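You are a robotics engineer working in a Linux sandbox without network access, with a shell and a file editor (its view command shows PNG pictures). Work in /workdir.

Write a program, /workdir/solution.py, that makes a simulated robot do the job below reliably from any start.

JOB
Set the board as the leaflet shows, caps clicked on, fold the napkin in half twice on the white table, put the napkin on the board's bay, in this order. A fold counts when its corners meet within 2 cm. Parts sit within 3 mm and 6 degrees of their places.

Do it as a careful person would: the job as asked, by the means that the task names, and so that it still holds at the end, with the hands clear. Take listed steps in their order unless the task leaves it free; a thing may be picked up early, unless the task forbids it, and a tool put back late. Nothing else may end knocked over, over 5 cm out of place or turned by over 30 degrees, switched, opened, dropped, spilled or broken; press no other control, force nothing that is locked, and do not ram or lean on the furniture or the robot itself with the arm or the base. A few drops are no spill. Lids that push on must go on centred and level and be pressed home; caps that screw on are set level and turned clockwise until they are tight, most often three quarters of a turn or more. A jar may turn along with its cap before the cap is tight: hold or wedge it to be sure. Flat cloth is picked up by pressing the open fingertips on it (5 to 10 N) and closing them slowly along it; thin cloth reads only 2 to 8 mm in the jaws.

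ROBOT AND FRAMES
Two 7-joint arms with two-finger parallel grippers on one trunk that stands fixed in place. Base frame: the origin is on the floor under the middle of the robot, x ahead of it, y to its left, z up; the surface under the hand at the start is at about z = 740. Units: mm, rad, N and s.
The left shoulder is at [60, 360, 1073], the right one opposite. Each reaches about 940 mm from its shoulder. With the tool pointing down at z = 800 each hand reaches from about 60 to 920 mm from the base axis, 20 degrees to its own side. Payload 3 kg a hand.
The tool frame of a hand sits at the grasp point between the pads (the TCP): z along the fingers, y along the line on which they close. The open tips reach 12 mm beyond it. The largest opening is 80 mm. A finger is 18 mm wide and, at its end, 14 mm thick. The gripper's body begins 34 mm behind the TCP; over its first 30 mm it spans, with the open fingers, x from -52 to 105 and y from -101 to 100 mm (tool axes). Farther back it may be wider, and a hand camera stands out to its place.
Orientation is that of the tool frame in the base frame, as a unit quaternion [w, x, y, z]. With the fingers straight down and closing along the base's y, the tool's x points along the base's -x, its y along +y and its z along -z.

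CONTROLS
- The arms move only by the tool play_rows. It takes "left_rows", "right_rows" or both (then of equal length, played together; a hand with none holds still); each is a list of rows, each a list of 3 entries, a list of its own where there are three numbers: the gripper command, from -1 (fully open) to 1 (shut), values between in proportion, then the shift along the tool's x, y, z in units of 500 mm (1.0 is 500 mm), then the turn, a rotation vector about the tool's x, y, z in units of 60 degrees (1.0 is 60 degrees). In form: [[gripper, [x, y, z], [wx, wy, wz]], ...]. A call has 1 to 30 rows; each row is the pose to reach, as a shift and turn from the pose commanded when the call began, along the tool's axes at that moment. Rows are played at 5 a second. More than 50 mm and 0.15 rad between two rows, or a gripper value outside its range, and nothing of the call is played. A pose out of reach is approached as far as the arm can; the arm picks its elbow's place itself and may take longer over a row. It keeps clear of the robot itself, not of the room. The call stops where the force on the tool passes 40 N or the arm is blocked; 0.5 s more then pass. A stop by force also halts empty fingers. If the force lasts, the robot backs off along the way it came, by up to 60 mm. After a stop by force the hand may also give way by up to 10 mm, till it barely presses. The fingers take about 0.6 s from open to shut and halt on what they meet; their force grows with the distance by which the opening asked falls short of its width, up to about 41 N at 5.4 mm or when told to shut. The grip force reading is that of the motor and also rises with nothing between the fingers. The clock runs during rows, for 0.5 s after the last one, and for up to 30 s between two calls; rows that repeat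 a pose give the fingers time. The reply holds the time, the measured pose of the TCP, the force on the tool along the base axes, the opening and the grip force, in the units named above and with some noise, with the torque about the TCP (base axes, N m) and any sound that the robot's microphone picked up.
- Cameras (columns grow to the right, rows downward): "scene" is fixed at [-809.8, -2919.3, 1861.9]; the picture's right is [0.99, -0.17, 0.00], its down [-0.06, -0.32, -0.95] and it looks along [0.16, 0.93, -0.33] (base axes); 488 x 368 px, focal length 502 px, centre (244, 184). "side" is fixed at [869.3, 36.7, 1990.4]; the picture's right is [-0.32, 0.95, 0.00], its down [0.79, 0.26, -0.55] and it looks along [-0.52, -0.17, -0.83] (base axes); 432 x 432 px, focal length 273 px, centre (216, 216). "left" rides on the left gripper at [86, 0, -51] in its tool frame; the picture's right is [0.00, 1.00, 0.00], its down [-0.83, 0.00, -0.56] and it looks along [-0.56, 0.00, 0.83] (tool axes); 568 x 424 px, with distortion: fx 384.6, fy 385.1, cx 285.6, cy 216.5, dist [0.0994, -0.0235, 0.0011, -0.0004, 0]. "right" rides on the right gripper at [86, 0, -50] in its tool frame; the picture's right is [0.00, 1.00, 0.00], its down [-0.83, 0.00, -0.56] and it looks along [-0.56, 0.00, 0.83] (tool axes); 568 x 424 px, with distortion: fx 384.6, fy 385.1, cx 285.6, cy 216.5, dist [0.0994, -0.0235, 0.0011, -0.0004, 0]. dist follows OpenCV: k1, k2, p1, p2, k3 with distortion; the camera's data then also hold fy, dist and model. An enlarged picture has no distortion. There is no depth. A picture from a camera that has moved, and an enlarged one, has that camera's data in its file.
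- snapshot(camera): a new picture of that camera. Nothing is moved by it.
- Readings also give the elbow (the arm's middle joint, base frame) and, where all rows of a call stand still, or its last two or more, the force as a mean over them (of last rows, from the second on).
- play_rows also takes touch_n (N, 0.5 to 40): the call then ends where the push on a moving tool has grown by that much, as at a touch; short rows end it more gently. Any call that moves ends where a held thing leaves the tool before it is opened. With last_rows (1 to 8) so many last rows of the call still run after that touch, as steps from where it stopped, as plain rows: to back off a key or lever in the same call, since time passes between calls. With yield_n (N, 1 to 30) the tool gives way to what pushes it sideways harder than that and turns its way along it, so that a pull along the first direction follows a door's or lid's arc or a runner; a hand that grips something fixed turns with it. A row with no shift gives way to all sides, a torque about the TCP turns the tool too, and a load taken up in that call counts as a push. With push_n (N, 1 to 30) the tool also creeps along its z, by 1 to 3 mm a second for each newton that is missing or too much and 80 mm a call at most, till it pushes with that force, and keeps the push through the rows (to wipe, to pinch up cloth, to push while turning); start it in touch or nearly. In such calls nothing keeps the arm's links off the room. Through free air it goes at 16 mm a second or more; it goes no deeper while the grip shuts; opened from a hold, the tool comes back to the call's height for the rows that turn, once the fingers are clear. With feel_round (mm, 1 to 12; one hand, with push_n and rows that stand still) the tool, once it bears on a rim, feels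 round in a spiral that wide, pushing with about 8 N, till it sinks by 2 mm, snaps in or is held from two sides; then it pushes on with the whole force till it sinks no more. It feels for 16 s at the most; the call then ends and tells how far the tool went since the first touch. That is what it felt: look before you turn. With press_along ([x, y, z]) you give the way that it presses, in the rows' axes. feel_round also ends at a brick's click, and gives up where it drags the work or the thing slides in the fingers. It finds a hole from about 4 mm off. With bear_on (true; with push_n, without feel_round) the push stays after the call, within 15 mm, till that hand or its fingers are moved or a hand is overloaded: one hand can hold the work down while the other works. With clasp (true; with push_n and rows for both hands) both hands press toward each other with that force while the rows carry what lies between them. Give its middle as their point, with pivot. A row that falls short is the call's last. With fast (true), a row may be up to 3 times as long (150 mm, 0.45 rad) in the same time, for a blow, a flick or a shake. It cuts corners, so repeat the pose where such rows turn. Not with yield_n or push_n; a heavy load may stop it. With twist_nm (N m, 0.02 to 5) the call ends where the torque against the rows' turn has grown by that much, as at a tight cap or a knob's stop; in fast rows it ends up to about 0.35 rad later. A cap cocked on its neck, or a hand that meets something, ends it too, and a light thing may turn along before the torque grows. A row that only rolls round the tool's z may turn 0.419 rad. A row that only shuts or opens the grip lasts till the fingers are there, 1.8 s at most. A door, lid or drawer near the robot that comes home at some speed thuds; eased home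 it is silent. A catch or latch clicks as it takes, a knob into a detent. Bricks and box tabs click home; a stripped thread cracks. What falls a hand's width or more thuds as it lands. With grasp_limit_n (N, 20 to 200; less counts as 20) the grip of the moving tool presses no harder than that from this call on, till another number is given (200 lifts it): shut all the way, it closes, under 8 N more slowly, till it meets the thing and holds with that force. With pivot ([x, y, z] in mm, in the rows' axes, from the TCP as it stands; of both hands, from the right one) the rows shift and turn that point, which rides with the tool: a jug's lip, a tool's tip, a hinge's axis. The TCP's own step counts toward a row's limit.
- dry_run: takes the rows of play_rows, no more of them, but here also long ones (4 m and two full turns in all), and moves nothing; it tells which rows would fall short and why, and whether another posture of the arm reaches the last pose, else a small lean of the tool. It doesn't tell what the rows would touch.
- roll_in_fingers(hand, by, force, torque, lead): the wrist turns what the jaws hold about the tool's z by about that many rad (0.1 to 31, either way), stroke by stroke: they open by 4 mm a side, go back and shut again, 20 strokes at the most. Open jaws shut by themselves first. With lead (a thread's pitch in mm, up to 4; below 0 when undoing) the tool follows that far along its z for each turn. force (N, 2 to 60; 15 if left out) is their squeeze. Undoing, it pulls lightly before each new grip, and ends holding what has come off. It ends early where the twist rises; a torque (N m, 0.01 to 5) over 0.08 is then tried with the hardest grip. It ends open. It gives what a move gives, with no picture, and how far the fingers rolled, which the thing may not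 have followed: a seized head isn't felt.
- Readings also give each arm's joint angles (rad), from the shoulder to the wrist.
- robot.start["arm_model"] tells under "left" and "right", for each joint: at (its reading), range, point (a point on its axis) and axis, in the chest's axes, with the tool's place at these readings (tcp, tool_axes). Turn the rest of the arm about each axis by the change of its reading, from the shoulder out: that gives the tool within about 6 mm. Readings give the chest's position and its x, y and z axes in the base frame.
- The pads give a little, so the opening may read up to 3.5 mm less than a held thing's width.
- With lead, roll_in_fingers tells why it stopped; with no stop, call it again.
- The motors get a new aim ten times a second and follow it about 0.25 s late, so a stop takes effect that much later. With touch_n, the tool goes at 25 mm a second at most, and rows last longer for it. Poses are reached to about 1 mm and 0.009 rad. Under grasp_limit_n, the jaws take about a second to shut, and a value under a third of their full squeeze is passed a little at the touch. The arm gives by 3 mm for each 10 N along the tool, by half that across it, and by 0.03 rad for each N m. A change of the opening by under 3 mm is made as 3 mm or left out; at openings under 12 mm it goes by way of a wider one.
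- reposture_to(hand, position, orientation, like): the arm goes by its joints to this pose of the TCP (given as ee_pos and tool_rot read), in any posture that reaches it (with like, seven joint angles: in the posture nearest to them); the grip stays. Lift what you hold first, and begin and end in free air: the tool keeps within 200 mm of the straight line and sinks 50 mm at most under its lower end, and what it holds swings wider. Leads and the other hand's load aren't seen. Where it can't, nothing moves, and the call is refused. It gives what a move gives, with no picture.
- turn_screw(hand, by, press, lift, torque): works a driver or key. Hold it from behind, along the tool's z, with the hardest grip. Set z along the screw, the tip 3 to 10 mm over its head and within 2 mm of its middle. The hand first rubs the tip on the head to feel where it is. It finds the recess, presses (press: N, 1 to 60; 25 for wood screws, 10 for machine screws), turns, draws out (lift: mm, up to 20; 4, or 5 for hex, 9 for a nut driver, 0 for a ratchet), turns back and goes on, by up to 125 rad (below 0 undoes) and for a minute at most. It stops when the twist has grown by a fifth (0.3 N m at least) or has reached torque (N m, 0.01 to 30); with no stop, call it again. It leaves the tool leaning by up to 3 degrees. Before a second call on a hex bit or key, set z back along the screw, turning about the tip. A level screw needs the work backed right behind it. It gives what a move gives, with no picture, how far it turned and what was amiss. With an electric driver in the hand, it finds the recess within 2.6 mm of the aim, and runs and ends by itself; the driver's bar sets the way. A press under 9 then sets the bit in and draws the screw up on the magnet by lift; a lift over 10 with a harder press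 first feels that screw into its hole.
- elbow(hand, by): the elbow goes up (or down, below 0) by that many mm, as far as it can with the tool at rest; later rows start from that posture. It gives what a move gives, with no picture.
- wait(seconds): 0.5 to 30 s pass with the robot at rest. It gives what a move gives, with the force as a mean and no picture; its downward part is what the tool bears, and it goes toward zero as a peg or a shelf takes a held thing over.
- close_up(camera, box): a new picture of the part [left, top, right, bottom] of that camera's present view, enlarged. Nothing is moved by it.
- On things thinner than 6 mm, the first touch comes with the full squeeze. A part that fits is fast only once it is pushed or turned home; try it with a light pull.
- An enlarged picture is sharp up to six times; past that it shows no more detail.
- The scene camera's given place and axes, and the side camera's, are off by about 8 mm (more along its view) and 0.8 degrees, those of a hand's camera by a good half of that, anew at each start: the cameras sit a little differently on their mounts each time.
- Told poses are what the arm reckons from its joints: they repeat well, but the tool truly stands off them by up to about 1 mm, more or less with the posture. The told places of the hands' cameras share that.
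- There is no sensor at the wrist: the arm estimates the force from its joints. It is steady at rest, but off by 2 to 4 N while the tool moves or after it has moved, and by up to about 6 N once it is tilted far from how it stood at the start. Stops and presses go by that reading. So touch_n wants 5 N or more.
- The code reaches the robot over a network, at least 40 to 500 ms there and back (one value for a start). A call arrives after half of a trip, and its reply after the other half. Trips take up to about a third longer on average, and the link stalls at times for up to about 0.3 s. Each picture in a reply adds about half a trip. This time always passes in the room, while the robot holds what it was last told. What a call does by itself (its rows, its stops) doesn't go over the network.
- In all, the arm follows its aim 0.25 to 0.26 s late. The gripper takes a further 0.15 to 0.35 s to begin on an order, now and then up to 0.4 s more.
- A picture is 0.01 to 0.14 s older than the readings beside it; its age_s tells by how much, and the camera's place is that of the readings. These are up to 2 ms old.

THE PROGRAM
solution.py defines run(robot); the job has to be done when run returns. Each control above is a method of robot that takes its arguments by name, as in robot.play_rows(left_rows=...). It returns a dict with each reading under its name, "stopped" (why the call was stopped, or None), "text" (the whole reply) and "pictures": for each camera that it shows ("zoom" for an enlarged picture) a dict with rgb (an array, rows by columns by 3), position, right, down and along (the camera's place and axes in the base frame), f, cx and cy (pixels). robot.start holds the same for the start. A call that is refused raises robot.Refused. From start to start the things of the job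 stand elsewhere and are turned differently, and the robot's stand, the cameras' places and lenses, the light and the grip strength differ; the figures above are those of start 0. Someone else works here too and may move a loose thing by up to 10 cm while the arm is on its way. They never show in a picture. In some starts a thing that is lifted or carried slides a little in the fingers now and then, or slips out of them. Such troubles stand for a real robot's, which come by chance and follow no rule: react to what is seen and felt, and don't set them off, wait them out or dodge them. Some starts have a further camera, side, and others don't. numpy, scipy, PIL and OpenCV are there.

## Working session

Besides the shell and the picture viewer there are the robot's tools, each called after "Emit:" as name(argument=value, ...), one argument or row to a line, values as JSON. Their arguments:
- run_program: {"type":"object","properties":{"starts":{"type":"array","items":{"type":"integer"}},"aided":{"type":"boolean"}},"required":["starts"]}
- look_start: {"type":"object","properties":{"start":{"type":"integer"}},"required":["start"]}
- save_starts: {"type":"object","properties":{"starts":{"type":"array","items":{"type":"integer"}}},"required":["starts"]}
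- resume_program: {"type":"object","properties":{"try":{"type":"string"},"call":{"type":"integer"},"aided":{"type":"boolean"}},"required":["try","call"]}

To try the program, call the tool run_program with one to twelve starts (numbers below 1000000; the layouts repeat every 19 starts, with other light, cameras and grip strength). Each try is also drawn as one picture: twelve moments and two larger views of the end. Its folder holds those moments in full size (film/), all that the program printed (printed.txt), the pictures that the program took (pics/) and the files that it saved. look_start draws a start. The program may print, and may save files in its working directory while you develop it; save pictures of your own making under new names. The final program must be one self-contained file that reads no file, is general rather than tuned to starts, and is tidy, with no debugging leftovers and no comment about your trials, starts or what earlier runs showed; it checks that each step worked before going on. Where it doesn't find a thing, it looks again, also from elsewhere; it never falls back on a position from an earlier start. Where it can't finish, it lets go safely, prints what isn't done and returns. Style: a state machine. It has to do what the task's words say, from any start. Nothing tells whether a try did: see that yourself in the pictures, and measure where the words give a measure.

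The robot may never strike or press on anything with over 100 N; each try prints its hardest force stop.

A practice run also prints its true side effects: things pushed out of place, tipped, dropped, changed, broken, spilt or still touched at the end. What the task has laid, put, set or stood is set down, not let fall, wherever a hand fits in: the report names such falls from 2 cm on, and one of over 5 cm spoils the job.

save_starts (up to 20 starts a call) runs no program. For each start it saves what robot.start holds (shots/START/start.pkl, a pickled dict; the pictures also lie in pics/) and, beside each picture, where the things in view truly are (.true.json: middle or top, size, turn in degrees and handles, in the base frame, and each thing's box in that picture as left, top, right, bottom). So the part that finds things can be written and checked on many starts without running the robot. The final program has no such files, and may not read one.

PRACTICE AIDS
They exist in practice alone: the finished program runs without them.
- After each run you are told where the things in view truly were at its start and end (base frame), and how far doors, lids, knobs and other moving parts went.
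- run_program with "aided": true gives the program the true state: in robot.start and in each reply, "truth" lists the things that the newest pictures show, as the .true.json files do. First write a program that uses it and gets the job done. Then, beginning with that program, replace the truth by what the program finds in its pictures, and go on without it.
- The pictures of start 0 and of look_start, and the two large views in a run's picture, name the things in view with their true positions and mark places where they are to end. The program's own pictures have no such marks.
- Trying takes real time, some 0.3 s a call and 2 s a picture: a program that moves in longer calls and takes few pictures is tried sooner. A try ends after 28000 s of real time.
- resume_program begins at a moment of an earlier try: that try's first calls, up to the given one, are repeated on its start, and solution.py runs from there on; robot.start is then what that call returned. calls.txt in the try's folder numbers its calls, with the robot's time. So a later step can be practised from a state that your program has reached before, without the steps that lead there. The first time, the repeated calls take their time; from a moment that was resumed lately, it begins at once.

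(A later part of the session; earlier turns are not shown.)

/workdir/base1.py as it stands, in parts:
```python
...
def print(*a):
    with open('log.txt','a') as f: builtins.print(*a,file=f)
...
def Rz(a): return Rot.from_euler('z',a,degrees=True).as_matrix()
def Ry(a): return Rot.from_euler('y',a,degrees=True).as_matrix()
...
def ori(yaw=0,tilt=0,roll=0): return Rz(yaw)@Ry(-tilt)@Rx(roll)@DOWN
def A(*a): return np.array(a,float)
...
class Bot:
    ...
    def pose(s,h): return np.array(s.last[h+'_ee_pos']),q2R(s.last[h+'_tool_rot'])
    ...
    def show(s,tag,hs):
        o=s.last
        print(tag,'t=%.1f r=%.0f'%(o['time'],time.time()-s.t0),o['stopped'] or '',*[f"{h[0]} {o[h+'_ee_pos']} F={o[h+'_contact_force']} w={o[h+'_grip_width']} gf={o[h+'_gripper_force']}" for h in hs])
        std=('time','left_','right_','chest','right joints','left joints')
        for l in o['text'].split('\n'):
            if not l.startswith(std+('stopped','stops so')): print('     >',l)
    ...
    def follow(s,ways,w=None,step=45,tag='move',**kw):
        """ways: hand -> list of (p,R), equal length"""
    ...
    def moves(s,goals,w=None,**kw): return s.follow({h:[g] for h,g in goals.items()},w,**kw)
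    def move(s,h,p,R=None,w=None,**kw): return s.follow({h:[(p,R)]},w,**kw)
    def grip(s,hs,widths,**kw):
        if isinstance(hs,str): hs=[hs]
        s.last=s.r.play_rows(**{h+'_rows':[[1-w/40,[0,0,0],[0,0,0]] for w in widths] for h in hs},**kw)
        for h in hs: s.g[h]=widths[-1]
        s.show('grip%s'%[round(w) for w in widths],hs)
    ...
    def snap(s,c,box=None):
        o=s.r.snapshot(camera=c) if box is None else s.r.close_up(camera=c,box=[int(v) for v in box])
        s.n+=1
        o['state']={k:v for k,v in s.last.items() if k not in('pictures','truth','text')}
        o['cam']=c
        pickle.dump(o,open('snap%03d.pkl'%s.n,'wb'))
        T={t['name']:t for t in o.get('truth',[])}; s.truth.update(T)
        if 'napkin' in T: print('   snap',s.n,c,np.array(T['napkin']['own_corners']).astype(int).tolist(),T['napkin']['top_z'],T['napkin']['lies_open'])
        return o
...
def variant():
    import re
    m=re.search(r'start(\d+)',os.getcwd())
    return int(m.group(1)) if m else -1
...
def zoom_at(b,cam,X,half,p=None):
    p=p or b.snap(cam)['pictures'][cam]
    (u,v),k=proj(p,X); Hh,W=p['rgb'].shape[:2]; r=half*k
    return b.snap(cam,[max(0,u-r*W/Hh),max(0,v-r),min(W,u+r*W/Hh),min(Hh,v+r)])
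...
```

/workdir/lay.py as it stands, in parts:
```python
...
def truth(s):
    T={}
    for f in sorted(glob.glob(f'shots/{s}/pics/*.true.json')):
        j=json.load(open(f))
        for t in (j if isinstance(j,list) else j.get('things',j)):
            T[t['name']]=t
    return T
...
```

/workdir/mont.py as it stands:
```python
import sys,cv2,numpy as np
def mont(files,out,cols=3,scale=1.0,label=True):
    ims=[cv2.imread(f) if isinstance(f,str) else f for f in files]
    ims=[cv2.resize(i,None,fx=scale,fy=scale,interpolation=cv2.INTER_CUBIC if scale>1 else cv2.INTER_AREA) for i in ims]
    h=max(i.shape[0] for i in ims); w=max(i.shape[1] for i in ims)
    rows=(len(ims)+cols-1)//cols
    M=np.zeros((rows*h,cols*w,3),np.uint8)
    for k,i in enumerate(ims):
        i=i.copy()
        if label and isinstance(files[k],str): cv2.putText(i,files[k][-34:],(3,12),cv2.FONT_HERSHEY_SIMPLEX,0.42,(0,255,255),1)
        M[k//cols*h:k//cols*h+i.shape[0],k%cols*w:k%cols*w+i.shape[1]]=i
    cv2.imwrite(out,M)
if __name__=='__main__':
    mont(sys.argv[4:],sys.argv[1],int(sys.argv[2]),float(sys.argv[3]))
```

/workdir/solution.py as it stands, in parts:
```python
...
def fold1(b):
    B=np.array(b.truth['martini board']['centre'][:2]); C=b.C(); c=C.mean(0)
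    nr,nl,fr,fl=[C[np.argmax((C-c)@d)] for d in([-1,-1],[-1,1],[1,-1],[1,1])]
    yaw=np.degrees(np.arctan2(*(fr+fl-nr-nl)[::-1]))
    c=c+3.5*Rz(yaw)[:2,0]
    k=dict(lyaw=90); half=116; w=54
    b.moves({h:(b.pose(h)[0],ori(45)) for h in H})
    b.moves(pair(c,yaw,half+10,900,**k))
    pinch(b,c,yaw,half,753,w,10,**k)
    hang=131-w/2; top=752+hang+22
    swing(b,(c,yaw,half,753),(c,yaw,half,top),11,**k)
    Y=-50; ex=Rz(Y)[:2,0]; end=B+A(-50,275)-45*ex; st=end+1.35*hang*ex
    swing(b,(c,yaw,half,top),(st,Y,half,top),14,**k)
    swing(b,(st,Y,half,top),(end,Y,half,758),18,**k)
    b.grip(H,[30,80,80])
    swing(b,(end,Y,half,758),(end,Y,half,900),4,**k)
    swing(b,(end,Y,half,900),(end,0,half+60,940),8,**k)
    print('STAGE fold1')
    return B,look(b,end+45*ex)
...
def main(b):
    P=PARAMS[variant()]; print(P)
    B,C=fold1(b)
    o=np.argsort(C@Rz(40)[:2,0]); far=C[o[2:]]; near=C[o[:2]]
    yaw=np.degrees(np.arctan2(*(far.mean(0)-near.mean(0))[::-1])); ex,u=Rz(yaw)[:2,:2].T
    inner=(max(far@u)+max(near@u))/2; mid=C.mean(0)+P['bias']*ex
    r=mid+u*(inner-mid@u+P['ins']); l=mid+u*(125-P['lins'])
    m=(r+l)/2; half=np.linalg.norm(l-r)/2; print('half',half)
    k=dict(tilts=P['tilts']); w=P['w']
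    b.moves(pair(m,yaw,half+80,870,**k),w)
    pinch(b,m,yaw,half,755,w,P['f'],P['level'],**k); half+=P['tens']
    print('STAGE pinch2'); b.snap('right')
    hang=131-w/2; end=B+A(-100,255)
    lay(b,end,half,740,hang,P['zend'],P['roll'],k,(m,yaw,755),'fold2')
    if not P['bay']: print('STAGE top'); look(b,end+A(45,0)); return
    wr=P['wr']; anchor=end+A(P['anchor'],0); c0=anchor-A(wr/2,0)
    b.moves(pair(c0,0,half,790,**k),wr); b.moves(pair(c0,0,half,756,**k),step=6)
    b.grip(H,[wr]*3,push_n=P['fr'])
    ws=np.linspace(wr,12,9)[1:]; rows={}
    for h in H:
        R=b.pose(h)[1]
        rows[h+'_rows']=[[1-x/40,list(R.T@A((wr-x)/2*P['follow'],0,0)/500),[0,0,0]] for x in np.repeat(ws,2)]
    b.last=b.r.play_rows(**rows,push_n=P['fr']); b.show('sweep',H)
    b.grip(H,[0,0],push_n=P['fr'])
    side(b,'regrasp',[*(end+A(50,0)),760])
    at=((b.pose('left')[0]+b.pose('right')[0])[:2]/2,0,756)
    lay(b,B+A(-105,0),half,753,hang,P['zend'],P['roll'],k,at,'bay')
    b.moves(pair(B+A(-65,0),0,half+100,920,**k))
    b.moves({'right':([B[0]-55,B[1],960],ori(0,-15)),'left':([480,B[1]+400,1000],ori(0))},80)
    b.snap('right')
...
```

```bash
cd /workdir; python3 cl.py 015
```

```text
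== runs/015_start55
{'bias': 4, 'ins': 12, 'lins': 14, 'tilts': (10, 12), 'w': 50, 'f': 24, 'zend': 24, 'roll': 0, 'wr': 50, 'anchor': 10, 'fr': 8, 'follow': 1, 'level': 2, 'tens': 3, 'bay': 1}
   LEVEL r Tu=-0.15 Tx=-0.11 F=[-1.9, -1.2, 11.1] l Tu=0.17 Tx=-0.11 F=[-0.5, 0.3, 5.1]
  fold1       [[608,98,741],[407,-68,741],[411,-72,742],[605,100,742]] 757.0 0.54 spread 261 | 79.8/0.1 80.0/0.1
  !! move t=47.8 r=108 stopped in row 3 (left hand): the arm was blocked (arm near the other arm); the commanded pose is now the measured one r [501.5, 27.8, 758.7] F=[0.6, 0.0, 0.6] w=49.9 gf=0.0 l [438.4
        > the right forearm leant on something, up to 16 N
   LEVEL r Tu=0.08 Tx=-0.37 F=[-7.8, 6.6, 27.0] l Tu=0.57 Tx=0.04 F=[-1.5, 6.6, 20.0]
        > the right forearm leant on something, up to 17 N
   LEVEL r Tu=0.23 Tx=-0.04 F=[-3.2, -0.9, 26.2] l Tu=-0.22 Tx=0.12 F=[-4.4, 0.1, 26.1]
        > the right forearm leant on something, up to 19 N
   LEVEL r Tu=0.13 Tx=-0.19 F=[0.0, -0.1, 26.1] l Tu=0.22 Tx=0.04 F=[-5.7, 1.9, 31.0]
        > the left forearm leant on something, up to 19 N
  pinch2      [[598,101,741],[421,-52,741],[439,-56,741],[588,95,742]] 761.0 0.46 spread 234 | 4.1/6.1 3.7/9.8
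        > the right forearm leant on something, up to 16 N
  fold2 hang  [[580,36,741],[565,57,741],[568,-11,765],[597,7,765]] 892.0 0.12 spread 72 | 1.8/42.2 2.8/6.3
  fold2 laid  [[554,34,741],[498,69,741],[496,-16,741],[523,2,741]] 769.0 0.28 spread 85 | 1.8/42.5 3.0/7.3
  fold2 free  [[561,11,741],[513,58,741],[494,-25,741],[528,-12,741]] 774.0 0.3 spread 85 | 69.9/0.0 69.9/0.0
  !! sweep t=87.3 r=273 stopped in row 16 (right hand): the held thing left the tool; the commanded pose is now the measured one r [420.0, -4.6, 754.7] F=[-1.0, 0.3, 1.5] w=12.4 gf=0.9 l [419.3, 95.6, 756.
  regrasp     [[559,13,741],[509,61,741],[495,-21,741],[530,-6,741]] 769.0 0.29 spread 83 | 2.1/41.7 0.0/33.0
  bay hang    [[544,-95,741],[491,-104,741],[583,-293,793],[565,-262,783]] 906.0 0.3 spread 217 | 2.1/41.8 0.0/32.6
        > left hand out of reach, approached as far as the arm can: row 15 (row 15: the arm would meet the other arm; short by 8.0 mm and 0.0 rad)
  bay laid    [[549,-87,741],[491,-104,741],[520,-292,754],[532,-284,756]] 813.0 0.38 spread 207 | 2.1/41.9 0.0/32.4
  bay free    [[549,-87,741],[491,-104,741],[520,-292,754],[531,-285,757]] 796.0 0.39 spread 207 | 69.9/0.1 69.9/0.0
              [[549,-87,741],[491,-104,741],[520,-292,754],[531,-285,757]] 796.0 0.39 spread 207 | 80.0/0.1 80.0/0.1
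== runs/015_start57
{'bias': 4, 'ins': 15, 'lins': 14, 'tilts': (10, 12), 'w': 50, 'f': 24, 'zend': 24, 'roll': 0, 'wr': 50, 'anchor': 10, 'fr': 8, 'follow': 1, 'level': 2, 'tens': 1, 'bay': 0}
   LEVEL r Tu=0.25 Tx=0.07 F=[-1.9, -3.2, 9.2] l Tu=0.24 Tx=0.08 F=[-2.3, 2.4, 16.2]
  fold1       [[609,150,741],[410,-18,741],[411,-21,742],[605,149,742]] 756.0 0.54 spread 262 | 80.0/0.0 79.4/0.2
        > the right forearm leant on something, up to 6 N
   LEVEL r Tu=0.34 Tx=-0.15 F=[-2.2, -5.5, 21.6] l Tu=0.42 Tx=0.17 F=[-5.6, 3.9, 36.0]
        > the left forearm leant on something, up to 15 N
   LEVEL r Tu=0.04 Tx=-0.17 F=[0.1, -5.6, 23.1] l Tu=0.06 Tx=0.34 F=[-6.6, 2.6, 37.0]
        > the left forearm leant on something, up to 15 N
   LEVEL r Tu=0.58 Tx=-0.20 F=[-6.3, 0.3, 29.3] l Tu=0.45 Tx=0.28 F=[-7.1, 2.5, 34.9]
  !! grip[0, 0] t=58.6 r=164 stopped in row 1 (right hand): the arm was blocked; the commanded pose is now the measured one r [509.9, 86.9, 755.8] F=[-0.9, 1.6, 1.2] w=3.7 gf=16.3 l [443.8, 150.5, 755.4] F
        > the left forearm leant on something, up to 35 N
  pinch2      [[598,153,741],[437,1,741],[440,-4,742],[586,142,745]] 768.0 0.43 spread 223 | 3.7/16.3 2.2/40.0
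  fold2 hang  [[595,48,759],[579,39,765],[576,49,763],[594,34,779]] 900.0 0.1 spread 28 | 3.4/15.9 2.2/40.4
  fold2 laid  [[529,47,742],[519,54,741],[512,58,741],[511,35,742]] 778.0 0.21 spread 23 | 3.4/16.0 2.2/40.1
  fold2 free  [[526,27,743],[518,39,742],[513,45,741],[509,21,744]] 768.0 0.26 spread 25 | 69.8/0.1 70.4/0.1
  top         [[526,27,743],[518,39,742],[513,45,741],[509,21,744]] 768.0 0.26 spread 25 | 80.0/0.0 79.7/0.0
== runs/015_start62
{'bias': 4, 'ins': 15, 'lins': 14, 'tilts': (10, 12), 'w': 47, 'f': 24, 'zend': 24, 'roll': 0, 'wr': 50, 'anchor': 10, 'fr': 8, 'follow': 1, 'level': 2, 'tens': 1, 'bay': 0}
   LEVEL r Tu=0.16 Tx=-0.05 F=[-3.2, -1.6, 10.0] l Tu=0.09 Tx=-0.17 F=[-0.3, 0.9, 10.8]
  !! move t=15.4 r=37 stopped in row 3 (right hand): the held thing left the tool; the commanded pose is now the measured one r [531.0, -0.1, 779.1] F=[-0.8, -0.4, -0.5] w=2.0 gf=27.1 l [498.2, 231.3, 780.
  fold1       [[660,149,741],[459,-17,741],[462,-21,741],[657,150,742]] 756.0 0.54 spread 261 | 79.9/0.0 79.9/0.1
   LEVEL r Tu=0.18 Tx=-0.27 F=[-4.0, -5.9, 22.6] l Tu=0.36 Tx=0.33 F=[-3.6, 3.4, 25.7]
   LEVEL r Tu=-0.00 Tx=-0.32 F=[-4.6, -5.7, 24.0] l Tu=-0.15 Tx=0.12 F=[3.3, 0.1, 14.1]
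   LEVEL r Tu=0.00 Tx=-0.31 F=[-4.5, -5.5, 23.8] l Tu=-0.29 Tx=0.19 F=[1.3, 1.1, 20.2]
  pinch2      [[649,155,741],[463,1,741],[480,-3,741],[639,147,742]] 761.0 0.46 spread 241 | 5.8/4.8 2.5/10.9
  fold2 hang  [[606,130,742],[575,148,741],[626,53,764],[646,56,764]] 893.0 0.15 spread 118 | 2.2/26.8 2.5/11.2
  fold2 laid  [[595,139,749],[551,155,741],[554,44,741],[574,51,741]] 779.0 0.29 spread 111 | 2.2/27.2 2.5/11.9
  fold2 free  [[611,128,744],[566,148,741],[559,38,741],[584,37,743]] 772.0 0.3 spread 112 | 70.0/0.0 69.5/0.1
  top         [[611,128,744],[566,148,741],[559,38,741],[584,37,743]] 772.0 0.3 spread 112 | 79.6/0.0 79.9/0.1
== runs/015_start63
{'bias': 4, 'ins': 15, 'lins': 14, 'tilts': (10, 12), 'w': 53, 'f': 24, 'zend': 24, 'roll': 0, 'wr': 50, 'anchor': 10, 'fr': 8, 'follow': 1, 'level': 2, 'tens': 1, 'bay': 0}
   LEVEL r Tu=0.01 Tx=0.20 F=[1.0, -0.5, 9.7] l Tu=0.10 Tx=-0.18 F=[-1.0, 0.2, 8.5]
  fold1       [[659,98,741],[458,-67,741],[460,-71,742],[655,98,742]] 756.0 0.54 spread 261 | 79.9/0.2 79.9/0.2
   LEVEL r Tu=0.36 Tx=-0.15 F=[-0.2, -3.4, 23.8] l Tu=0.24 Tx=0.04 F=[-6.4, 3.1, 21.8]
   LEVEL r Tu=0.06 Tx=-0.16 F=[-0.9, -3.4, 25.2] l Tu=0.27 Tx=-0.01 F=[-1.4, 1.3, 18.4]
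   LEVEL r Tu=0.05 Tx=-0.13 F=[0.4, -3.0, 23.8] l Tu=-0.04 Tx=0.10 F=[-0.2, -0.9, 18.3]
  pinch2      [[645,85,741],[464,-43,741],[469,-44,742],[636,91,742]] 763.0 0.43 spread 222 | 12.2/27.7 2.7/30.3
        > the left forearm leant on something, up to 8 N
  fold2 hang  [[608,36,741],[608,35,741],[614,5,768],[650,-11,776]] 895.0 0.14 spread 72 | 11.9/26.8 2.5/30.2
  fold2 laid  [[606,32,741],[583,56,741],[549,13,741],[566,-10,741]] 773.0 0.31 spread 68 | 11.9/27.2 2.7/29.7
  fold2 free  [[609,32,741],[584,57,741],[550,14,741],[578,-5,741]] 774.0 0.33 spread 62 | 69.9/0.1 69.4/0.1
  top         [[609,32,741],[584,57,741],[550,14,741],[578,-5,741]] 774.0 0.33 spread 62 | 79.5/0.1 79.9/0.0
```

View /workdir/v/a.png

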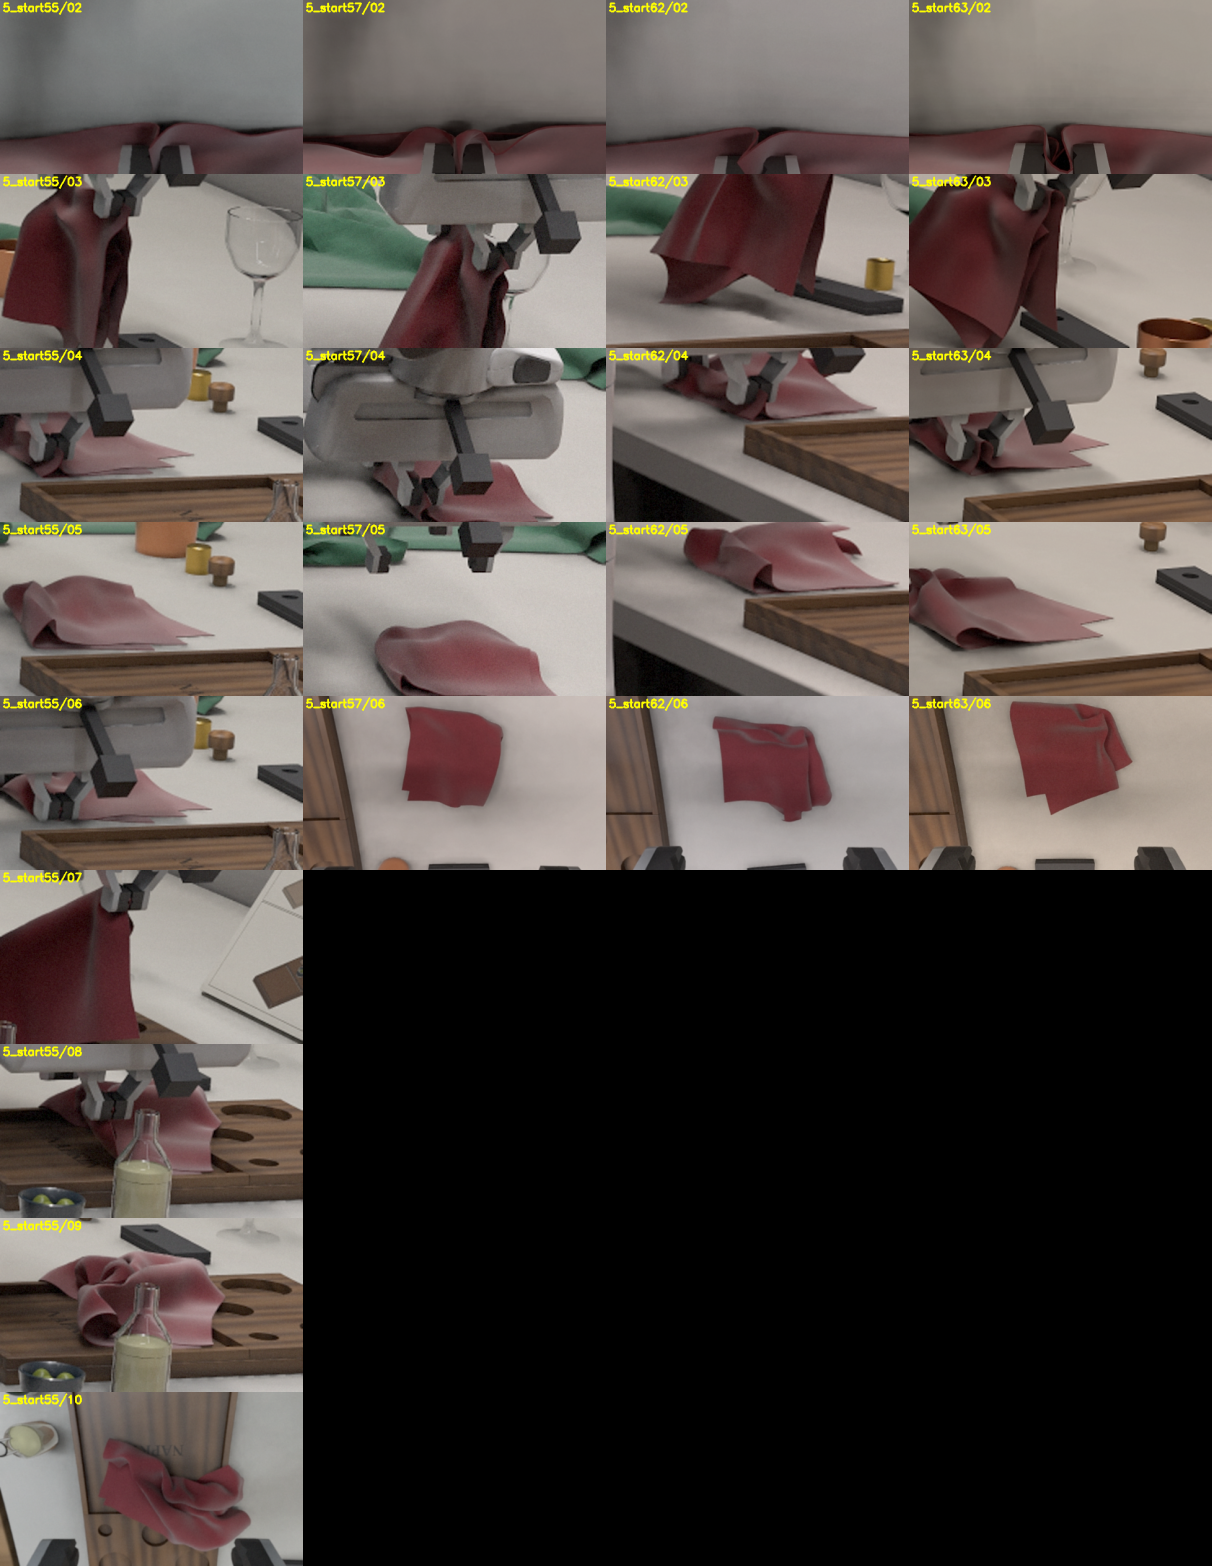

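```bash
cd /workdir
cat > exp_cloth.py <<'EOF'
def pair(c,yaw,half,z,tilts=(0,0),lyaw=-90,roll=0):
    u=Rz(yaw)[:2,1]; L=Rz(yaw)@Ry(roll)@Rz(-yaw)
    return {'right':([*(c-u*half),z],L@ori(yaw+90,tilts[0])),'left':([*(c+u*half),z],L@ori(yaw+lyaw,tilts[1]))}
def swing(b,a,e,n,w=None,rolls=(0,0),**k):
    a=[np.array(v,float) for v in a]; e=[np.array(v,float) for v in e]
    P=[pair(*[x+(y-x)*t for x,y in zip(a,e)],roll=rolls[0]+t*(rolls[1]-rolls[0]),**k) for t in np.linspace(0,1,n+1)[1:]]
    b.follow({h:[p[h] for p in P] for h in H},w)
def pinch(b,c,yaw,half,z,w,f,**k):
    b.moves(pair(c,yaw,half,800,**k),w)
    b.moves(pair(c,yaw,half,z+7,**k),step=20)
    b.moves(pair(c,yaw,half,z,**k),step=3)
    b.grip(H,[w]*4,push_n=f)
    b.grip(H,[0,0],push_n=f)
def look(b,c,tag,h='left'):
    o='right' if h=='left' else 'left'; print('STAGE',tag)
    b.moves({h:([c[0]+10,c[1],960],ori(0,-15)),o:([480,c[1]+(400 if o=='left' else -400),1000],ori(0))},80)
    b.snap(h); return b.C()
def side(b,tag,X,half=110):
    print('STAGE',tag); zoom_at(b,'scene',X,half,b.r.start['pictures']['scene'])
def fold1(b,Y,end,d):
    B=np.array(b.truth['martini board']['centre'][:2]); C=b.C(); c=C.mean(0)
    nr,nl,fr,fl=[C[np.argmax((C-c)@d_)] for d_ in([-1,-1],[-1,1],[1,-1],[1,1])]
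    yaw=np.degrees(np.arctan2(*(fr+fl-nr-nl)[::-1]))
    c=c-d*2.5*Rz(yaw)[:2,0]
    half=116; w=54
    b.moves(pair(c,yaw,half+10,900))
    pinch(b,c,yaw,half,753,w,10)
    hang=131-w/2; top=752+hang+22
    swing(b,(c,yaw,half,753),(c,yaw,half,top),11)
    ex=Rz(Y)[:2,0]*d; end=B+end; st=end-1.35*hang*ex
    swing(b,(c,yaw,half,top),(st,Y,half,top),14)
    swing(b,(st,Y,half,top),(end,Y,half,758),18)
    b.grip(H,[30,80,80])
    swing(b,(end,Y,half,758),(end,Y,half,900),4)
    if Y: swing(b,(end,Y,half,900),(end,0,half+60,940),8)
    return B,look(b,end-45*ex,'fold1')
def press(b,h,g,R,w,f,z=754):
    b.move(h,[*g,790],R,w); b.move(h,[*g,z+7],R,step=15); b.move(h,[*g,z],R,step=3); b.grip(h,[w]*4,push_n=f)
def sweep(b,h,d,w,f):
    R=b.pose(h)[1]
    b.last=b.r.play_rows(**{h+'_rows':[[1-x/40,list(R.T@A(*d,0)*(w-x)/2/500),[0,0,0]] for x in np.repeat(np.linspace(w,12,9)[1:],2)]},push_n=f); b.show('sweep',[h])
    b.grip(h,[0,0],push_n=f)
def release(b,h,R):
    p=b.pose(h)[0]; b.grip(h,[30,70,70]); b.move(h,p+A(0,0,110),R)
def faces(b,P):
    B,C=fold1(b,90,A(-62,175),-1); h='left'; edge=B[0]-205
    o=np.argsort(C[:,0]); near=C[o[:2]].mean(0); far=C[o[2:]].mean(0)
    E=near-A(0,63); s=E[0]-(edge-P['over'])
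    press(b,h,E+A(50,0),ori(0),70,P['fs'])
    p,R=b.pose(h); b.follow({h:[(p-A(s,0,0),R)]},step=5,push_n=P['fs'])
    b.move(h,p+A(-s,0,60),R,step=20)
    b.move(h,[edge+20,E[1],900],ori(-90))
    side(b,'slid',[edge+60,E[1],750]); C=b.C(); near=C[o[:2]].mean(0); far=C[o[2:]].mean(0); E=near-A(0,63); F=far-A(0,63)
    def tip(x,y,z,roll): R=Ry(roll)@ori(-90); return A(x,y,z)-12*R[:,2],R
    r0=P['r0']; p,R=tip(edge-3,E[1],743,r0)
    b.move(h,p-50*R[:,2]+A(0,0,60),R,50); b.move(h,p-50*R[:,2],R); b.move(h,p,R,step=12); b.move(h,p,R)
    b.grip(h,[30,14,0,0]); side(b,'held',[edge,E[1],750],50)
    r1=P['r1']; xe=F[0]-P['back']; xm=(edge-3+xe)/2
    way=[tip(edge-3+(xe-edge+3)*t,E[1]+(F[1]-E[1])*t,743+t*P['ze']+P['arc']*np.sin(np.pi*t),r0+(r1-r0)*t) for t in np.linspace(0,1,25)[1:]]
    b.follow({h:way[:12]}); side(b,'mid',[xm,E[1],790]); b.follow({h:way[12:]}); side(b,'laid',[xm+50,E[1],760])
    release(b,h,ori(-90))
    C=look(b,A(xm+60,E[1]),'fold2')
    transfer(b,B,C.mean(0)-A(0,63),A(1,0))
def transfer(b,B,F,d):
    h='left'; yaw=np.degrees(np.arctan2(d[1],d[0])); R=ori(yaw-90); w=50
    b.move(h,[*(F-d*120),900],R)
    press(b,h,F-d*(88+w/2),R,w,8,756); sweep(b,h,d,w,8); side(b,'regrasp',[*(F-d*60),760])
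    p=b.pose(h)[0]; b.move(h,[*p[:2],910],R,step=14)
    end=B+A(-100,0); st=end+A(150,0); b.move(h,[*st,900],ori(-90),step=20); side(b,'hang',[*st,830])
    b.move(h,[*end,777],ori(-90),step=10); release(b,h,ori(-90))
    look(b,B+A(-65,0),'bay','right')
def ridge1(b,P):
    B,C=fold1(b,0,A(-115,290),-1); h='left'
    o=np.argsort(C[:,1]); u=C[o[2:]].mean(0)-C[o[:2]].mean(0); u/=np.linalg.norm(u); ex=A(u[1],-u[0]); yaw=np.degrees(np.arctan2(ex[1],ex[0]))
    g=C.mean(0)-ex*P['ins']+u*3; R=ori(yaw); w=P['w']
    press(b,h,g,R,w,P['f']); b.grip(h,[0,0],push_n=P['f']); side(b,'pinch',[*g,760])
    b.move(h,[*g,885],R,step=12); end=B+A(-100,260); st=end+A(150,0); b.move(h,[*st,880],ori(-90),step=20); side(b,'hang',[*st,820])
    b.move(h,[*end,763],ori(-90),step=10); release(b,h,ori(-90)); look(b,end+A(45,0),'fold2')
def zlay(b,P):
    B,C=fold1(b,0,A(-115,290),-1); h='left'
    o=np.argsort(C[:,1]); u=C[o[2:]].mean(0)-C[o[:2]].mean(0); u/=np.linalg.norm(u); ex=A(u[1],-u[0]); yaw=np.degrees(np.arctan2(ex[1],ex[0]))
    E=C[o[2:]].mean(0)-ex*63; R=ori(yaw); w=P['w']; g=E+u*(P['out']-w/2)
    press(b,h,g,R,w,P['f'],753); sweep(b,h,-u,w,P['f']); print('STAGE pinch'); b.snap(h)
    p=b.pose(h)[0]; top=752+260-w+20
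    b.move(h,[*(p[:2]-u*110),top],R,step=14); x=B[0]-60; y0=B[1]+330; R=ori(0)
    b.move(h,[x,y0+50,top],R,step=14); side(b,'hang',[x,y0,850],160)
    b.move(h,[x,y0-125,top-140],R,step=10); side(b,'half',[x,y0-60,800],130); y1=b.C()[o[:2],1].mean()
    b.move(h,[x,y1-w+P['out'],760],R,step=10); side(b,'laid',[x,y0-60,780])
    b.grip(h,[20,40,70,70]); b.move(h,[x,y1-w,860],R); look(b,A(x,y1-60),'fold2')
def main(b):
    P=PARAMS[variant()]; print({k:v for k,v in P.items() if k!='fn'}); P['fn'](b,P)
FD=dict(fn=faces,over=24,fs=14,r0=-55,r1=20,back=20,ze=10,arc=95)
EOF
cat > par.py <<'EOF'
PARAMS={76:FD,74:{**FD,'r0':-45,'arc':70,'over':28},81:dict(fn=ridge1,ins=65,w=54,f=26),82:dict(fn=ridge1,ins=43,w=54,f=26),
95:dict(fn=zlay,w=54,out=5,f=8),100:dict(fn=zlay,w=48,out=-8,f=22)}
EOF
cat base1.py exp_cloth.py par.py > solution.py
```

```text
(no output)
```

Emit:
run_program(
  starts=[74,76,81,82,95,100],
  aided=true,
)

```text
start 74: the program ran to its end; ended at 102 s after 52 calls; force stops 0; side effects: none; picture: runs/016_start74/film.png
truly, at the start (base frame, mm): small martini glass middle [758.0, 90.0, 796.0], turned 47.0 degrees; copper cup middle [646.0, 294.0, 761.0], turned 114.0 degrees; olive dish middle [359.0, -368.0, 753.0], turned 112.0 degrees; vermouth atomiser middle [708.0, -418.0, 778.0], turned 26.0 degrees; small carafe middle [433.0, -362.0, 784.0], turned 0.0 degrees; carafe stopper middle [641.0, 171.0, 752.0], turned 93.0 degrees; atomiser cap middle [642.0, 218.0, 752.0], turned 118.0 degrees; napkin middle [461.0, 66.0, 740.0], its own corners [[313.0, 186.0, 741.0], [340.0, -73.0, 742.0], [601.0, -49.0, 741.0], [575.0, 209.0, 741.0]], 100% lying open; white table top [675.0, 360.0, 740.0], turned 90.0 degrees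; board's bay top [450.0, -210.0, 753.0], turned -90.0 degrees; martini board middle [515.0, -210.0, 751.0], turned -90.0 degrees; plum bitters bottle middle [607.0, -545.0, 792.0], turned 12.0 degrees; small holder middle [660.0, 54.0, 746.0], turned -90.0 degrees; orange bitters bottle middle [690.0, -545.0, 792.0], turned 0.0 degrees; lemon bitters bottle middle [525.0, -545.0, 792.0], turned 12.0 degrees; leaflet middle [904.0, -194.0, 873.0], turned -91.0 degrees
truly, at the end (base frame, mm): small martini glass middle [758.0, 90.0, 796.0], turned 47.0 degrees; copper cup middle [646.0, 294.0, 761.0], turned 114.0 degrees; olive dish middle [359.0, -368.0, 753.0], turned 112.0 degrees; small carafe middle [433.0, -362.0, 784.0], turned 0.0 degrees; carafe stopper middle [641.0, 171.0, 752.0], turned 93.0 degrees; atomiser cap middle [642.0, 218.0, 752.0], turned 118.0 degrees; napkin middle [420.0, 16.0, 742.0], its own corners [[289.0, 75.0, 740.0], [547.0, 74.0, 741.0], [544.0, 80.0, 742.0], [286.0, 69.0, 741.0]], 52% lying open; white table top [675.0, 360.0, 740.0], turned 90.0 degrees; board's bay top [450.0, -210.0, 753.0], turned -90.0 degrees; martini board middle [515.0, -210.0, 751.0], turned -90.0 degrees; small holder middle [660.0, 54.0, 746.0], turned -90.0 degrees; lemon bitters bottle middle [525.0, -545.0, 792.0], turned 12.0 degrees; plum bitters bottle middle [607.0, -545.0, 792.0], turned 12.0 degrees; green t-shirt middle [504.0, 551.0, 753.0], its own corners (two of the hem, then the upper outer ends) [[698.0, 326.0, 742.0], [699.0, 746.0, 741.0], [379.0, 805.0, 752.0], [394.0, 318.0, 776.0]], the middle of its top edge [367.0, 562.0, 743.0], 45% lying open; orange bitters bottle middle [690.0, -545.0, 792.0], turned 0.0 degrees

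start 76: the program ran to its end; ended at 109 s after 52 calls; force stops 0; side effects: none; picture: runs/016_start76/film.png
truly, at the start (base frame, mm): small martini glass middle [675.0, 222.0, 796.0], turned 63.0 degrees; copper cup middle [652.0, -3.0, 761.0], turned 176.0 degrees; olive dish middle [451.0, -311.0, 753.0], turned 174.0 degrees; vermouth atomiser middle [384.0, -330.0, 778.0], turned -99.0 degrees; small carafe middle [777.0, -339.0, 784.0], turned -33.0 degrees; carafe stopper middle [765.0, 179.0, 752.0], turned 30.0 degrees; atomiser cap middle [721.0, -190.0, 752.0], turned -12.0 degrees; napkin middle [478.0, 105.0, 740.0], its own corners [[345.0, 241.0, 741.0], [341.0, -19.0, 742.0], [604.0, -26.0, 741.0], [608.0, 234.0, 741.0]], 100% lying open; white table top [675.0, 410.0, 740.0], turned 90.0 degrees; board's bay top [450.0, -160.0, 753.0], turned -90.0 degrees; small holder middle [660.0, 104.0, 746.0], turned -90.0 degrees; martini board middle [515.0, -160.0, 751.0], turned -90.0 degrees; lemon bitters bottle middle [525.0, -495.0, 792.0], turned 12.0 degrees; orange dasher middle [464.0, -520.0, 772.0], turned 90.0 degrees; plum bitters bottle middle [607.0, -495.0, 792.0], turned 12.0 degrees; orange bitters bottle middle [690.0, -495.0, 792.0], turned 0.0 degrees
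truly, at the end (base frame, mm): small martini glass middle [675.0, 222.0, 796.0], turned 63.0 degrees; copper cup middle [652.0, -3.0, 761.0], turned 176.0 degrees; olive dish middle [451.0, -311.0, 753.0], turned 174.0 degrees; vermouth atomiser middle [384.0, -330.0, 778.0], turned -99.0 degrees; small carafe middle [777.0, -339.0, 784.0], turned -33.0 degrees; carafe stopper middle [765.0, 179.0, 752.0], turned 30.0 degrees; napkin middle [492.0, -108.0, 764.0], its own corners [[499.0, -235.0, 762.0], [484.0, 5.0, 741.0], [461.0, -41.0, 759.0], [377.0, -127.0, 754.0]], 35% lying open; white table top [675.0, 410.0, 740.0], turned 90.0 degrees; board's bay top [450.0, -160.0, 753.0], turned -90.0 degrees; martini board middle [515.0, -160.0, 751.0], turned -90.0 degrees; small holder middle [660.0, 104.0, 746.0], turned -90.0 degrees; lemon bitters bottle middle [525.0, -495.0, 792.0], turned 12.0 degrees; plum bitters bottle middle [607.0, -495.0, 792.0], turned 12.0 degrees; green t-shirt middle [504.0, 601.0, 753.0], its own corners (two of the hem, then the upper outer ends) [[698.0, 376.0, 742.0], [699.0, 796.0, 741.0], [379.0, 855.0, 752.0], [394.0, 368.0, 776.0]], the middle of its top edge [367.0, 612.0, 743.0], 45% lying open; orange bitters bottle middle [690.0, -495.0, 792.0], turned 0.0 degrees

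start 81: the program ran to its end; ended at 63 s after 27 calls; force stops 0; side effects: none; picture: runs/016_start81/film.png
truly, at the start (base frame, mm): small martini glass middle [817.0, 171.0, 796.0], turned 115.0 degrees; copper cup middle [769.0, -1.0, 761.0], turned -139.0 degrees; olive dish middle [547.0, -333.0, 753.0], turned -118.0 degrees; vermouth atomiser middle [438.0, -355.0, 778.0], turned -178.0 degrees; small carafe middle [777.0, -99.0, 784.0], turned 155.0 degrees; carafe stopper middle [727.0, 289.0, 752.0], turned 71.0 degrees; atomiser cap middle [782.0, 162.0, 752.0], turned 30.0 degrees; napkin middle [517.0, 113.0, 740.0], its own corners [[362.0, 224.0, 741.0], [402.0, -32.0, 742.0], [662.0, 5.0, 741.0], [622.0, 262.0, 741.0]], 100% lying open; white table top [725.0, 410.0, 740.0], turned 90.0 degrees; board's bay top [500.0, -160.0, 753.0], turned -90.0 degrees; martini board middle [565.0, -160.0, 751.0], turned -90.0 degrees; small holder middle [717.0, 124.0, 746.0], turned -83.0 degrees; lemon bitters bottle middle [575.0, -495.0, 792.0], turned 12.0 degrees; plum bitters bottle middle [657.0, -495.0, 792.0], turned 12.0 degrees; orange bitters bottle middle [740.0, -495.0, 792.0], turned 0.0 degrees; leaflet middle [937.0, -104.0, 873.0], turned -94.0 degrees
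truly, at the end (base frame, mm): small martini glass middle [817.0, 171.0, 796.0], turned 115.0 degrees; copper cup middle [769.0, -1.0, 761.0], turned -139.0 degrees; olive dish middle [547.0, -333.0, 753.0], turned -118.0 degrees; vermouth atomiser middle [438.0, -355.0, 778.0], turned -178.0 degrees; small carafe middle [777.0, -99.0, 784.0], turned 155.0 degrees; atomiser cap middle [782.0, 162.0, 752.0], turned 30.0 degrees; napkin middle [535.0, 109.0, 751.0], its own corners [[623.0, 173.0, 741.0], [569.0, 118.0, 740.0], [602.0, 54.0, 741.0], [609.0, 101.0, 751.0]], 30% lying open; white table top [725.0, 410.0, 740.0], turned 90.0 degrees; board's bay top [500.0, -160.0, 753.0], turned -90.0 degrees; small holder middle [717.0, 124.0, 746.0], turned -83.0 degrees; martini board middle [565.0, -160.0, 751.0], turned -90.0 degrees; lemon bitters bottle middle [575.0, -495.0, 792.0], turned 12.0 degrees; orange dasher middle [514.0, -520.0, 772.0], turned 90.0 degrees; blue dust cap middle [462.0, -520.0, 757.0], turned 90.0 degrees; plum bitters bottle middle [657.0, -495.0, 792.0], turned 12.0 degrees; orange bitters bottle middle [740.0, -495.0, 792.0], turned 0.0 degrees

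start 82: the program ran to its end; ended at 58 s after 27 calls; force stops 0; side effects: none; picture: runs/016_start82/film.png
truly, at the start (base frame, mm): small martini glass middle [814.0, 234.0, 796.0], turned 113.0 degrees; copper cup middle [731.0, -46.0, 761.0], turned 79.0 degrees; olive dish middle [473.0, -387.0, 753.0], turned 62.0 degrees; vermouth atomiser middle [561.0, -405.0, 778.0], turned 94.0 degrees; small carafe middle [714.0, -374.0, 784.0], turned -126.0 degrees; carafe stopper middle [737.0, 184.0, 752.0], turned 158.0 degrees; atomiser cap middle [798.0, 13.0, 752.0], turned -44.0 degrees; napkin middle [521.0, 96.0, 740.0], its own corners [[396.0, 239.0, 741.0], [377.0, -20.0, 742.0], [639.0, -42.0, 741.0], [658.0, 217.0, 741.0]], 100% lying open; white table top [725.0, 360.0, 740.0], turned 90.0 degrees; board's bay top [500.0, -210.0, 753.0], turned -90.0 degrees; small holder middle [710.0, 54.0, 746.0], turned -90.0 degrees; martini board middle [565.0, -210.0, 751.0], turned -90.0 degrees; lemon bitters bottle middle [575.0, -545.0, 792.0], turned 12.0 degrees; plum bitters bottle middle [657.0, -545.0, 792.0], turned 12.0 degrees; orange bitters bottle middle [740.0, -545.0, 792.0], turned 0.0 degrees
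truly, at the end (base frame, mm): small martini glass middle [814.0, 234.0, 796.0], turned 113.0 degrees; copper cup middle [731.0, -46.0, 761.0], turned 79.0 degrees; olive dish middle [473.0, -387.0, 753.0], turned 62.0 degrees; vermouth atomiser middle [561.0, -405.0, 778.0], turned 94.0 degrees; small carafe middle [714.0, -374.0, 784.0], turned -126.0 degrees; carafe stopper middle [737.0, 184.0, 752.0], turned 158.0 degrees; napkin middle [535.0, 63.0, 752.0], its own corners [[573.0, 194.0, 741.0], [580.0, -17.0, 741.0], [588.0, 37.0, 746.0], [594.0, 39.0, 752.0]], 29% lying open; white table top [725.0, 360.0, 740.0], turned 90.0 degrees; board's bay top [500.0, -210.0, 753.0], turned -90.0 degrees; small holder middle [710.0, 54.0, 746.0], turned -90.0 degrees; martini board middle [565.0, -210.0, 751.0], turned -90.0 degrees; lemon bitters bottle middle [575.0, -545.0, 792.0], turned 12.0 degrees; orange dasher middle [514.0, -570.0, 772.0], turned 90.0 degrees; plum bitters bottle middle [657.0, -545.0, 792.0], turned 12.0 degrees; orange bitters bottle middle [740.0, -545.0, 792.0], turned 0.0 degrees; dasher holder middle [488.0, -695.0, 747.0], turned -90.0 degrees

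start 95: the program ran to its end; ended at 73 s after 31 calls; force stops 0; side effects: none; picture: runs/016_start95/film.png
truly, at the start (base frame, mm): small martini glass middle [675.0, 222.0, 796.0], turned 63.0 degrees; copper cup middle [652.0, -3.0, 761.0], turned 176.0 degrees; olive dish middle [451.0, -311.0, 753.0], turned 174.0 degrees; vermouth atomiser middle [384.0, -330.0, 778.0], turned -99.0 degrees; small carafe middle [777.0, -339.0, 784.0], turned -33.0 degrees; carafe stopper middle [765.0, 179.0, 752.0], turned 30.0 degrees; atomiser cap middle [721.0, -190.0, 752.0], turned -12.0 degrees; napkin middle [478.0, 105.0, 740.0], its own corners [[345.0, 241.0, 741.0], [341.0, -19.0, 742.0], [604.0, -26.0, 741.0], [608.0, 234.0, 741.0]], 100% lying open; white table top [675.0, 410.0, 740.0], turned 90.0 degrees; board's bay top [450.0, -160.0, 753.0], turned -90.0 degrees; martini board middle [515.0, -160.0, 751.0], turned -90.0 degrees; lemon bitters bottle middle [525.0, -495.0, 792.0], turned 12.0 degrees; small holder middle [660.0, 104.0, 746.0], turned -90.0 degrees; plum bitters bottle middle [607.0, -495.0, 792.0], turned 12.0 degrees; orange bitters bottle middle [690.0, -495.0, 792.0], turned 0.0 degrees; leaflet middle [927.0, -136.0, 873.0], turned -91.0 degrees
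truly, at the end (base frame, mm): small martini glass middle [675.0, 222.0, 796.0], turned 63.0 degrees; copper cup middle [652.0, -3.0, 761.0], turned 176.0 degrees; olive dish middle [451.0, -311.0, 753.0], turned 174.0 degrees; vermouth atomiser middle [384.0, -330.0, 778.0], turned -99.0 degrees; small carafe middle [777.0, -339.0, 784.0], turned -33.0 degrees; atomiser cap middle [721.0, -190.0, 752.0], turned -12.0 degrees; napkin middle [454.0, 159.0, 747.0], its own corners [[511.0, 202.0, 744.0], [504.0, 241.0, 741.0], [510.0, 236.0, 741.0], [513.0, 200.0, 751.0]], 28% lying open; white table top [675.0, 410.0, 740.0], turned 90.0 degrees; board's bay top [450.0, -160.0, 753.0], turned -90.0 degrees; martini board middle [515.0, -160.0, 751.0], turned -90.0 degrees; small holder middle [660.0, 104.0, 746.0], turned -90.0 degrees; lemon bitters bottle middle [525.0, -495.0, 792.0], turned 12.0 degrees; plum bitters bottle middle [607.0, -495.0, 792.0], turned 12.0 degrees; orange bitters bottle middle [690.0, -495.0, 792.0], turned 0.0 degrees

start 100: the program ran to its end; ended at 67 s after 31 calls; force stops 0; side effects: none; picture: runs/016_start100/film.png
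truly, at the start (base frame, mm): small martini glass middle [817.0, 171.0, 796.0], turned 115.0 degrees; copper cup middle [769.0, -1.0, 761.0], turned -139.0 degrees; olive dish middle [547.0, -333.0, 753.0], turned -118.0 degrees; vermouth atomiser middle [438.0, -355.0, 778.0], turned -178.0 degrees; small carafe middle [777.0, -99.0, 784.0], turned 155.0 degrees; carafe stopper middle [727.0, 289.0, 752.0], turned 71.0 degrees; atomiser cap middle [782.0, 162.0, 752.0], turned 30.0 degrees; napkin middle [517.0, 113.0, 740.0], its own corners [[362.0, 224.0, 741.0], [402.0, -32.0, 742.0], [662.0, 5.0, 741.0], [622.0, 262.0, 741.0]], 100% lying open; white table top [725.0, 410.0, 740.0], turned 90.0 degrees; board's bay top [500.0, -160.0, 753.0], turned -90.0 degrees; small holder middle [717.0, 124.0, 746.0], turned -83.0 degrees; martini board middle [565.0, -160.0, 751.0], turned -90.0 degrees; plum bitters bottle middle [657.0, -495.0, 792.0], turned 12.0 degrees; lemon bitters bottle middle [575.0, -495.0, 792.0], turned 12.0 degrees; orange bitters bottle middle [740.0, -495.0, 792.0], turned 0.0 degrees; green t-shirt middle [554.0, 601.0, 753.0], its own corners (two of the hem, then the upper outer ends) [[748.0, 376.0, 742.0], [749.0, 797.0, 741.0], [429.0, 855.0, 752.0], [444.0, 368.0, 776.0]], the middle of its top edge [417.0, 612.0, 743.0], 45% lying open
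truly, at the end (base frame, mm): small martini glass middle [817.0, 171.0, 796.0], turned 115.0 degrees; copper cup middle [769.0, -1.0, 761.0], turned -139.0 degrees; olive dish middle [547.0, -333.0, 753.0], turned -118.0 degrees; vermouth atomiser middle [438.0, -355.0, 778.0], turned -178.0 degrees; small carafe middle [777.0, -99.0, 784.0], turned 155.0 degrees; carafe stopper middle [727.0, 289.0, 752.0], turned 71.0 degrees; napkin middle [484.0, 122.0, 751.0], its own corners [[481.0, 175.0, 756.0], [481.0, 179.0, 741.0], [544.0, 195.0, 741.0], [547.0, 151.0, 742.0]], 30% lying open; white table top [725.0, 410.0, 740.0], turned 90.0 degrees; board's bay top [500.0, -160.0, 753.0], turned -90.0 degrees; martini board middle [565.0, -160.0, 751.0], turned -90.0 degrees; small holder middle [717.0, 124.0, 746.0], turned -83.0 degrees; lemon bitters bottle middle [575.0, -495.0, 792.0], turned 12.0 degrees; plum bitters bottle middle [657.0, -495.0, 792.0], turned 12.0 degrees; orange bitters bottle middle [740.0, -495.0, 792.0], turned 0.0 degrees
```

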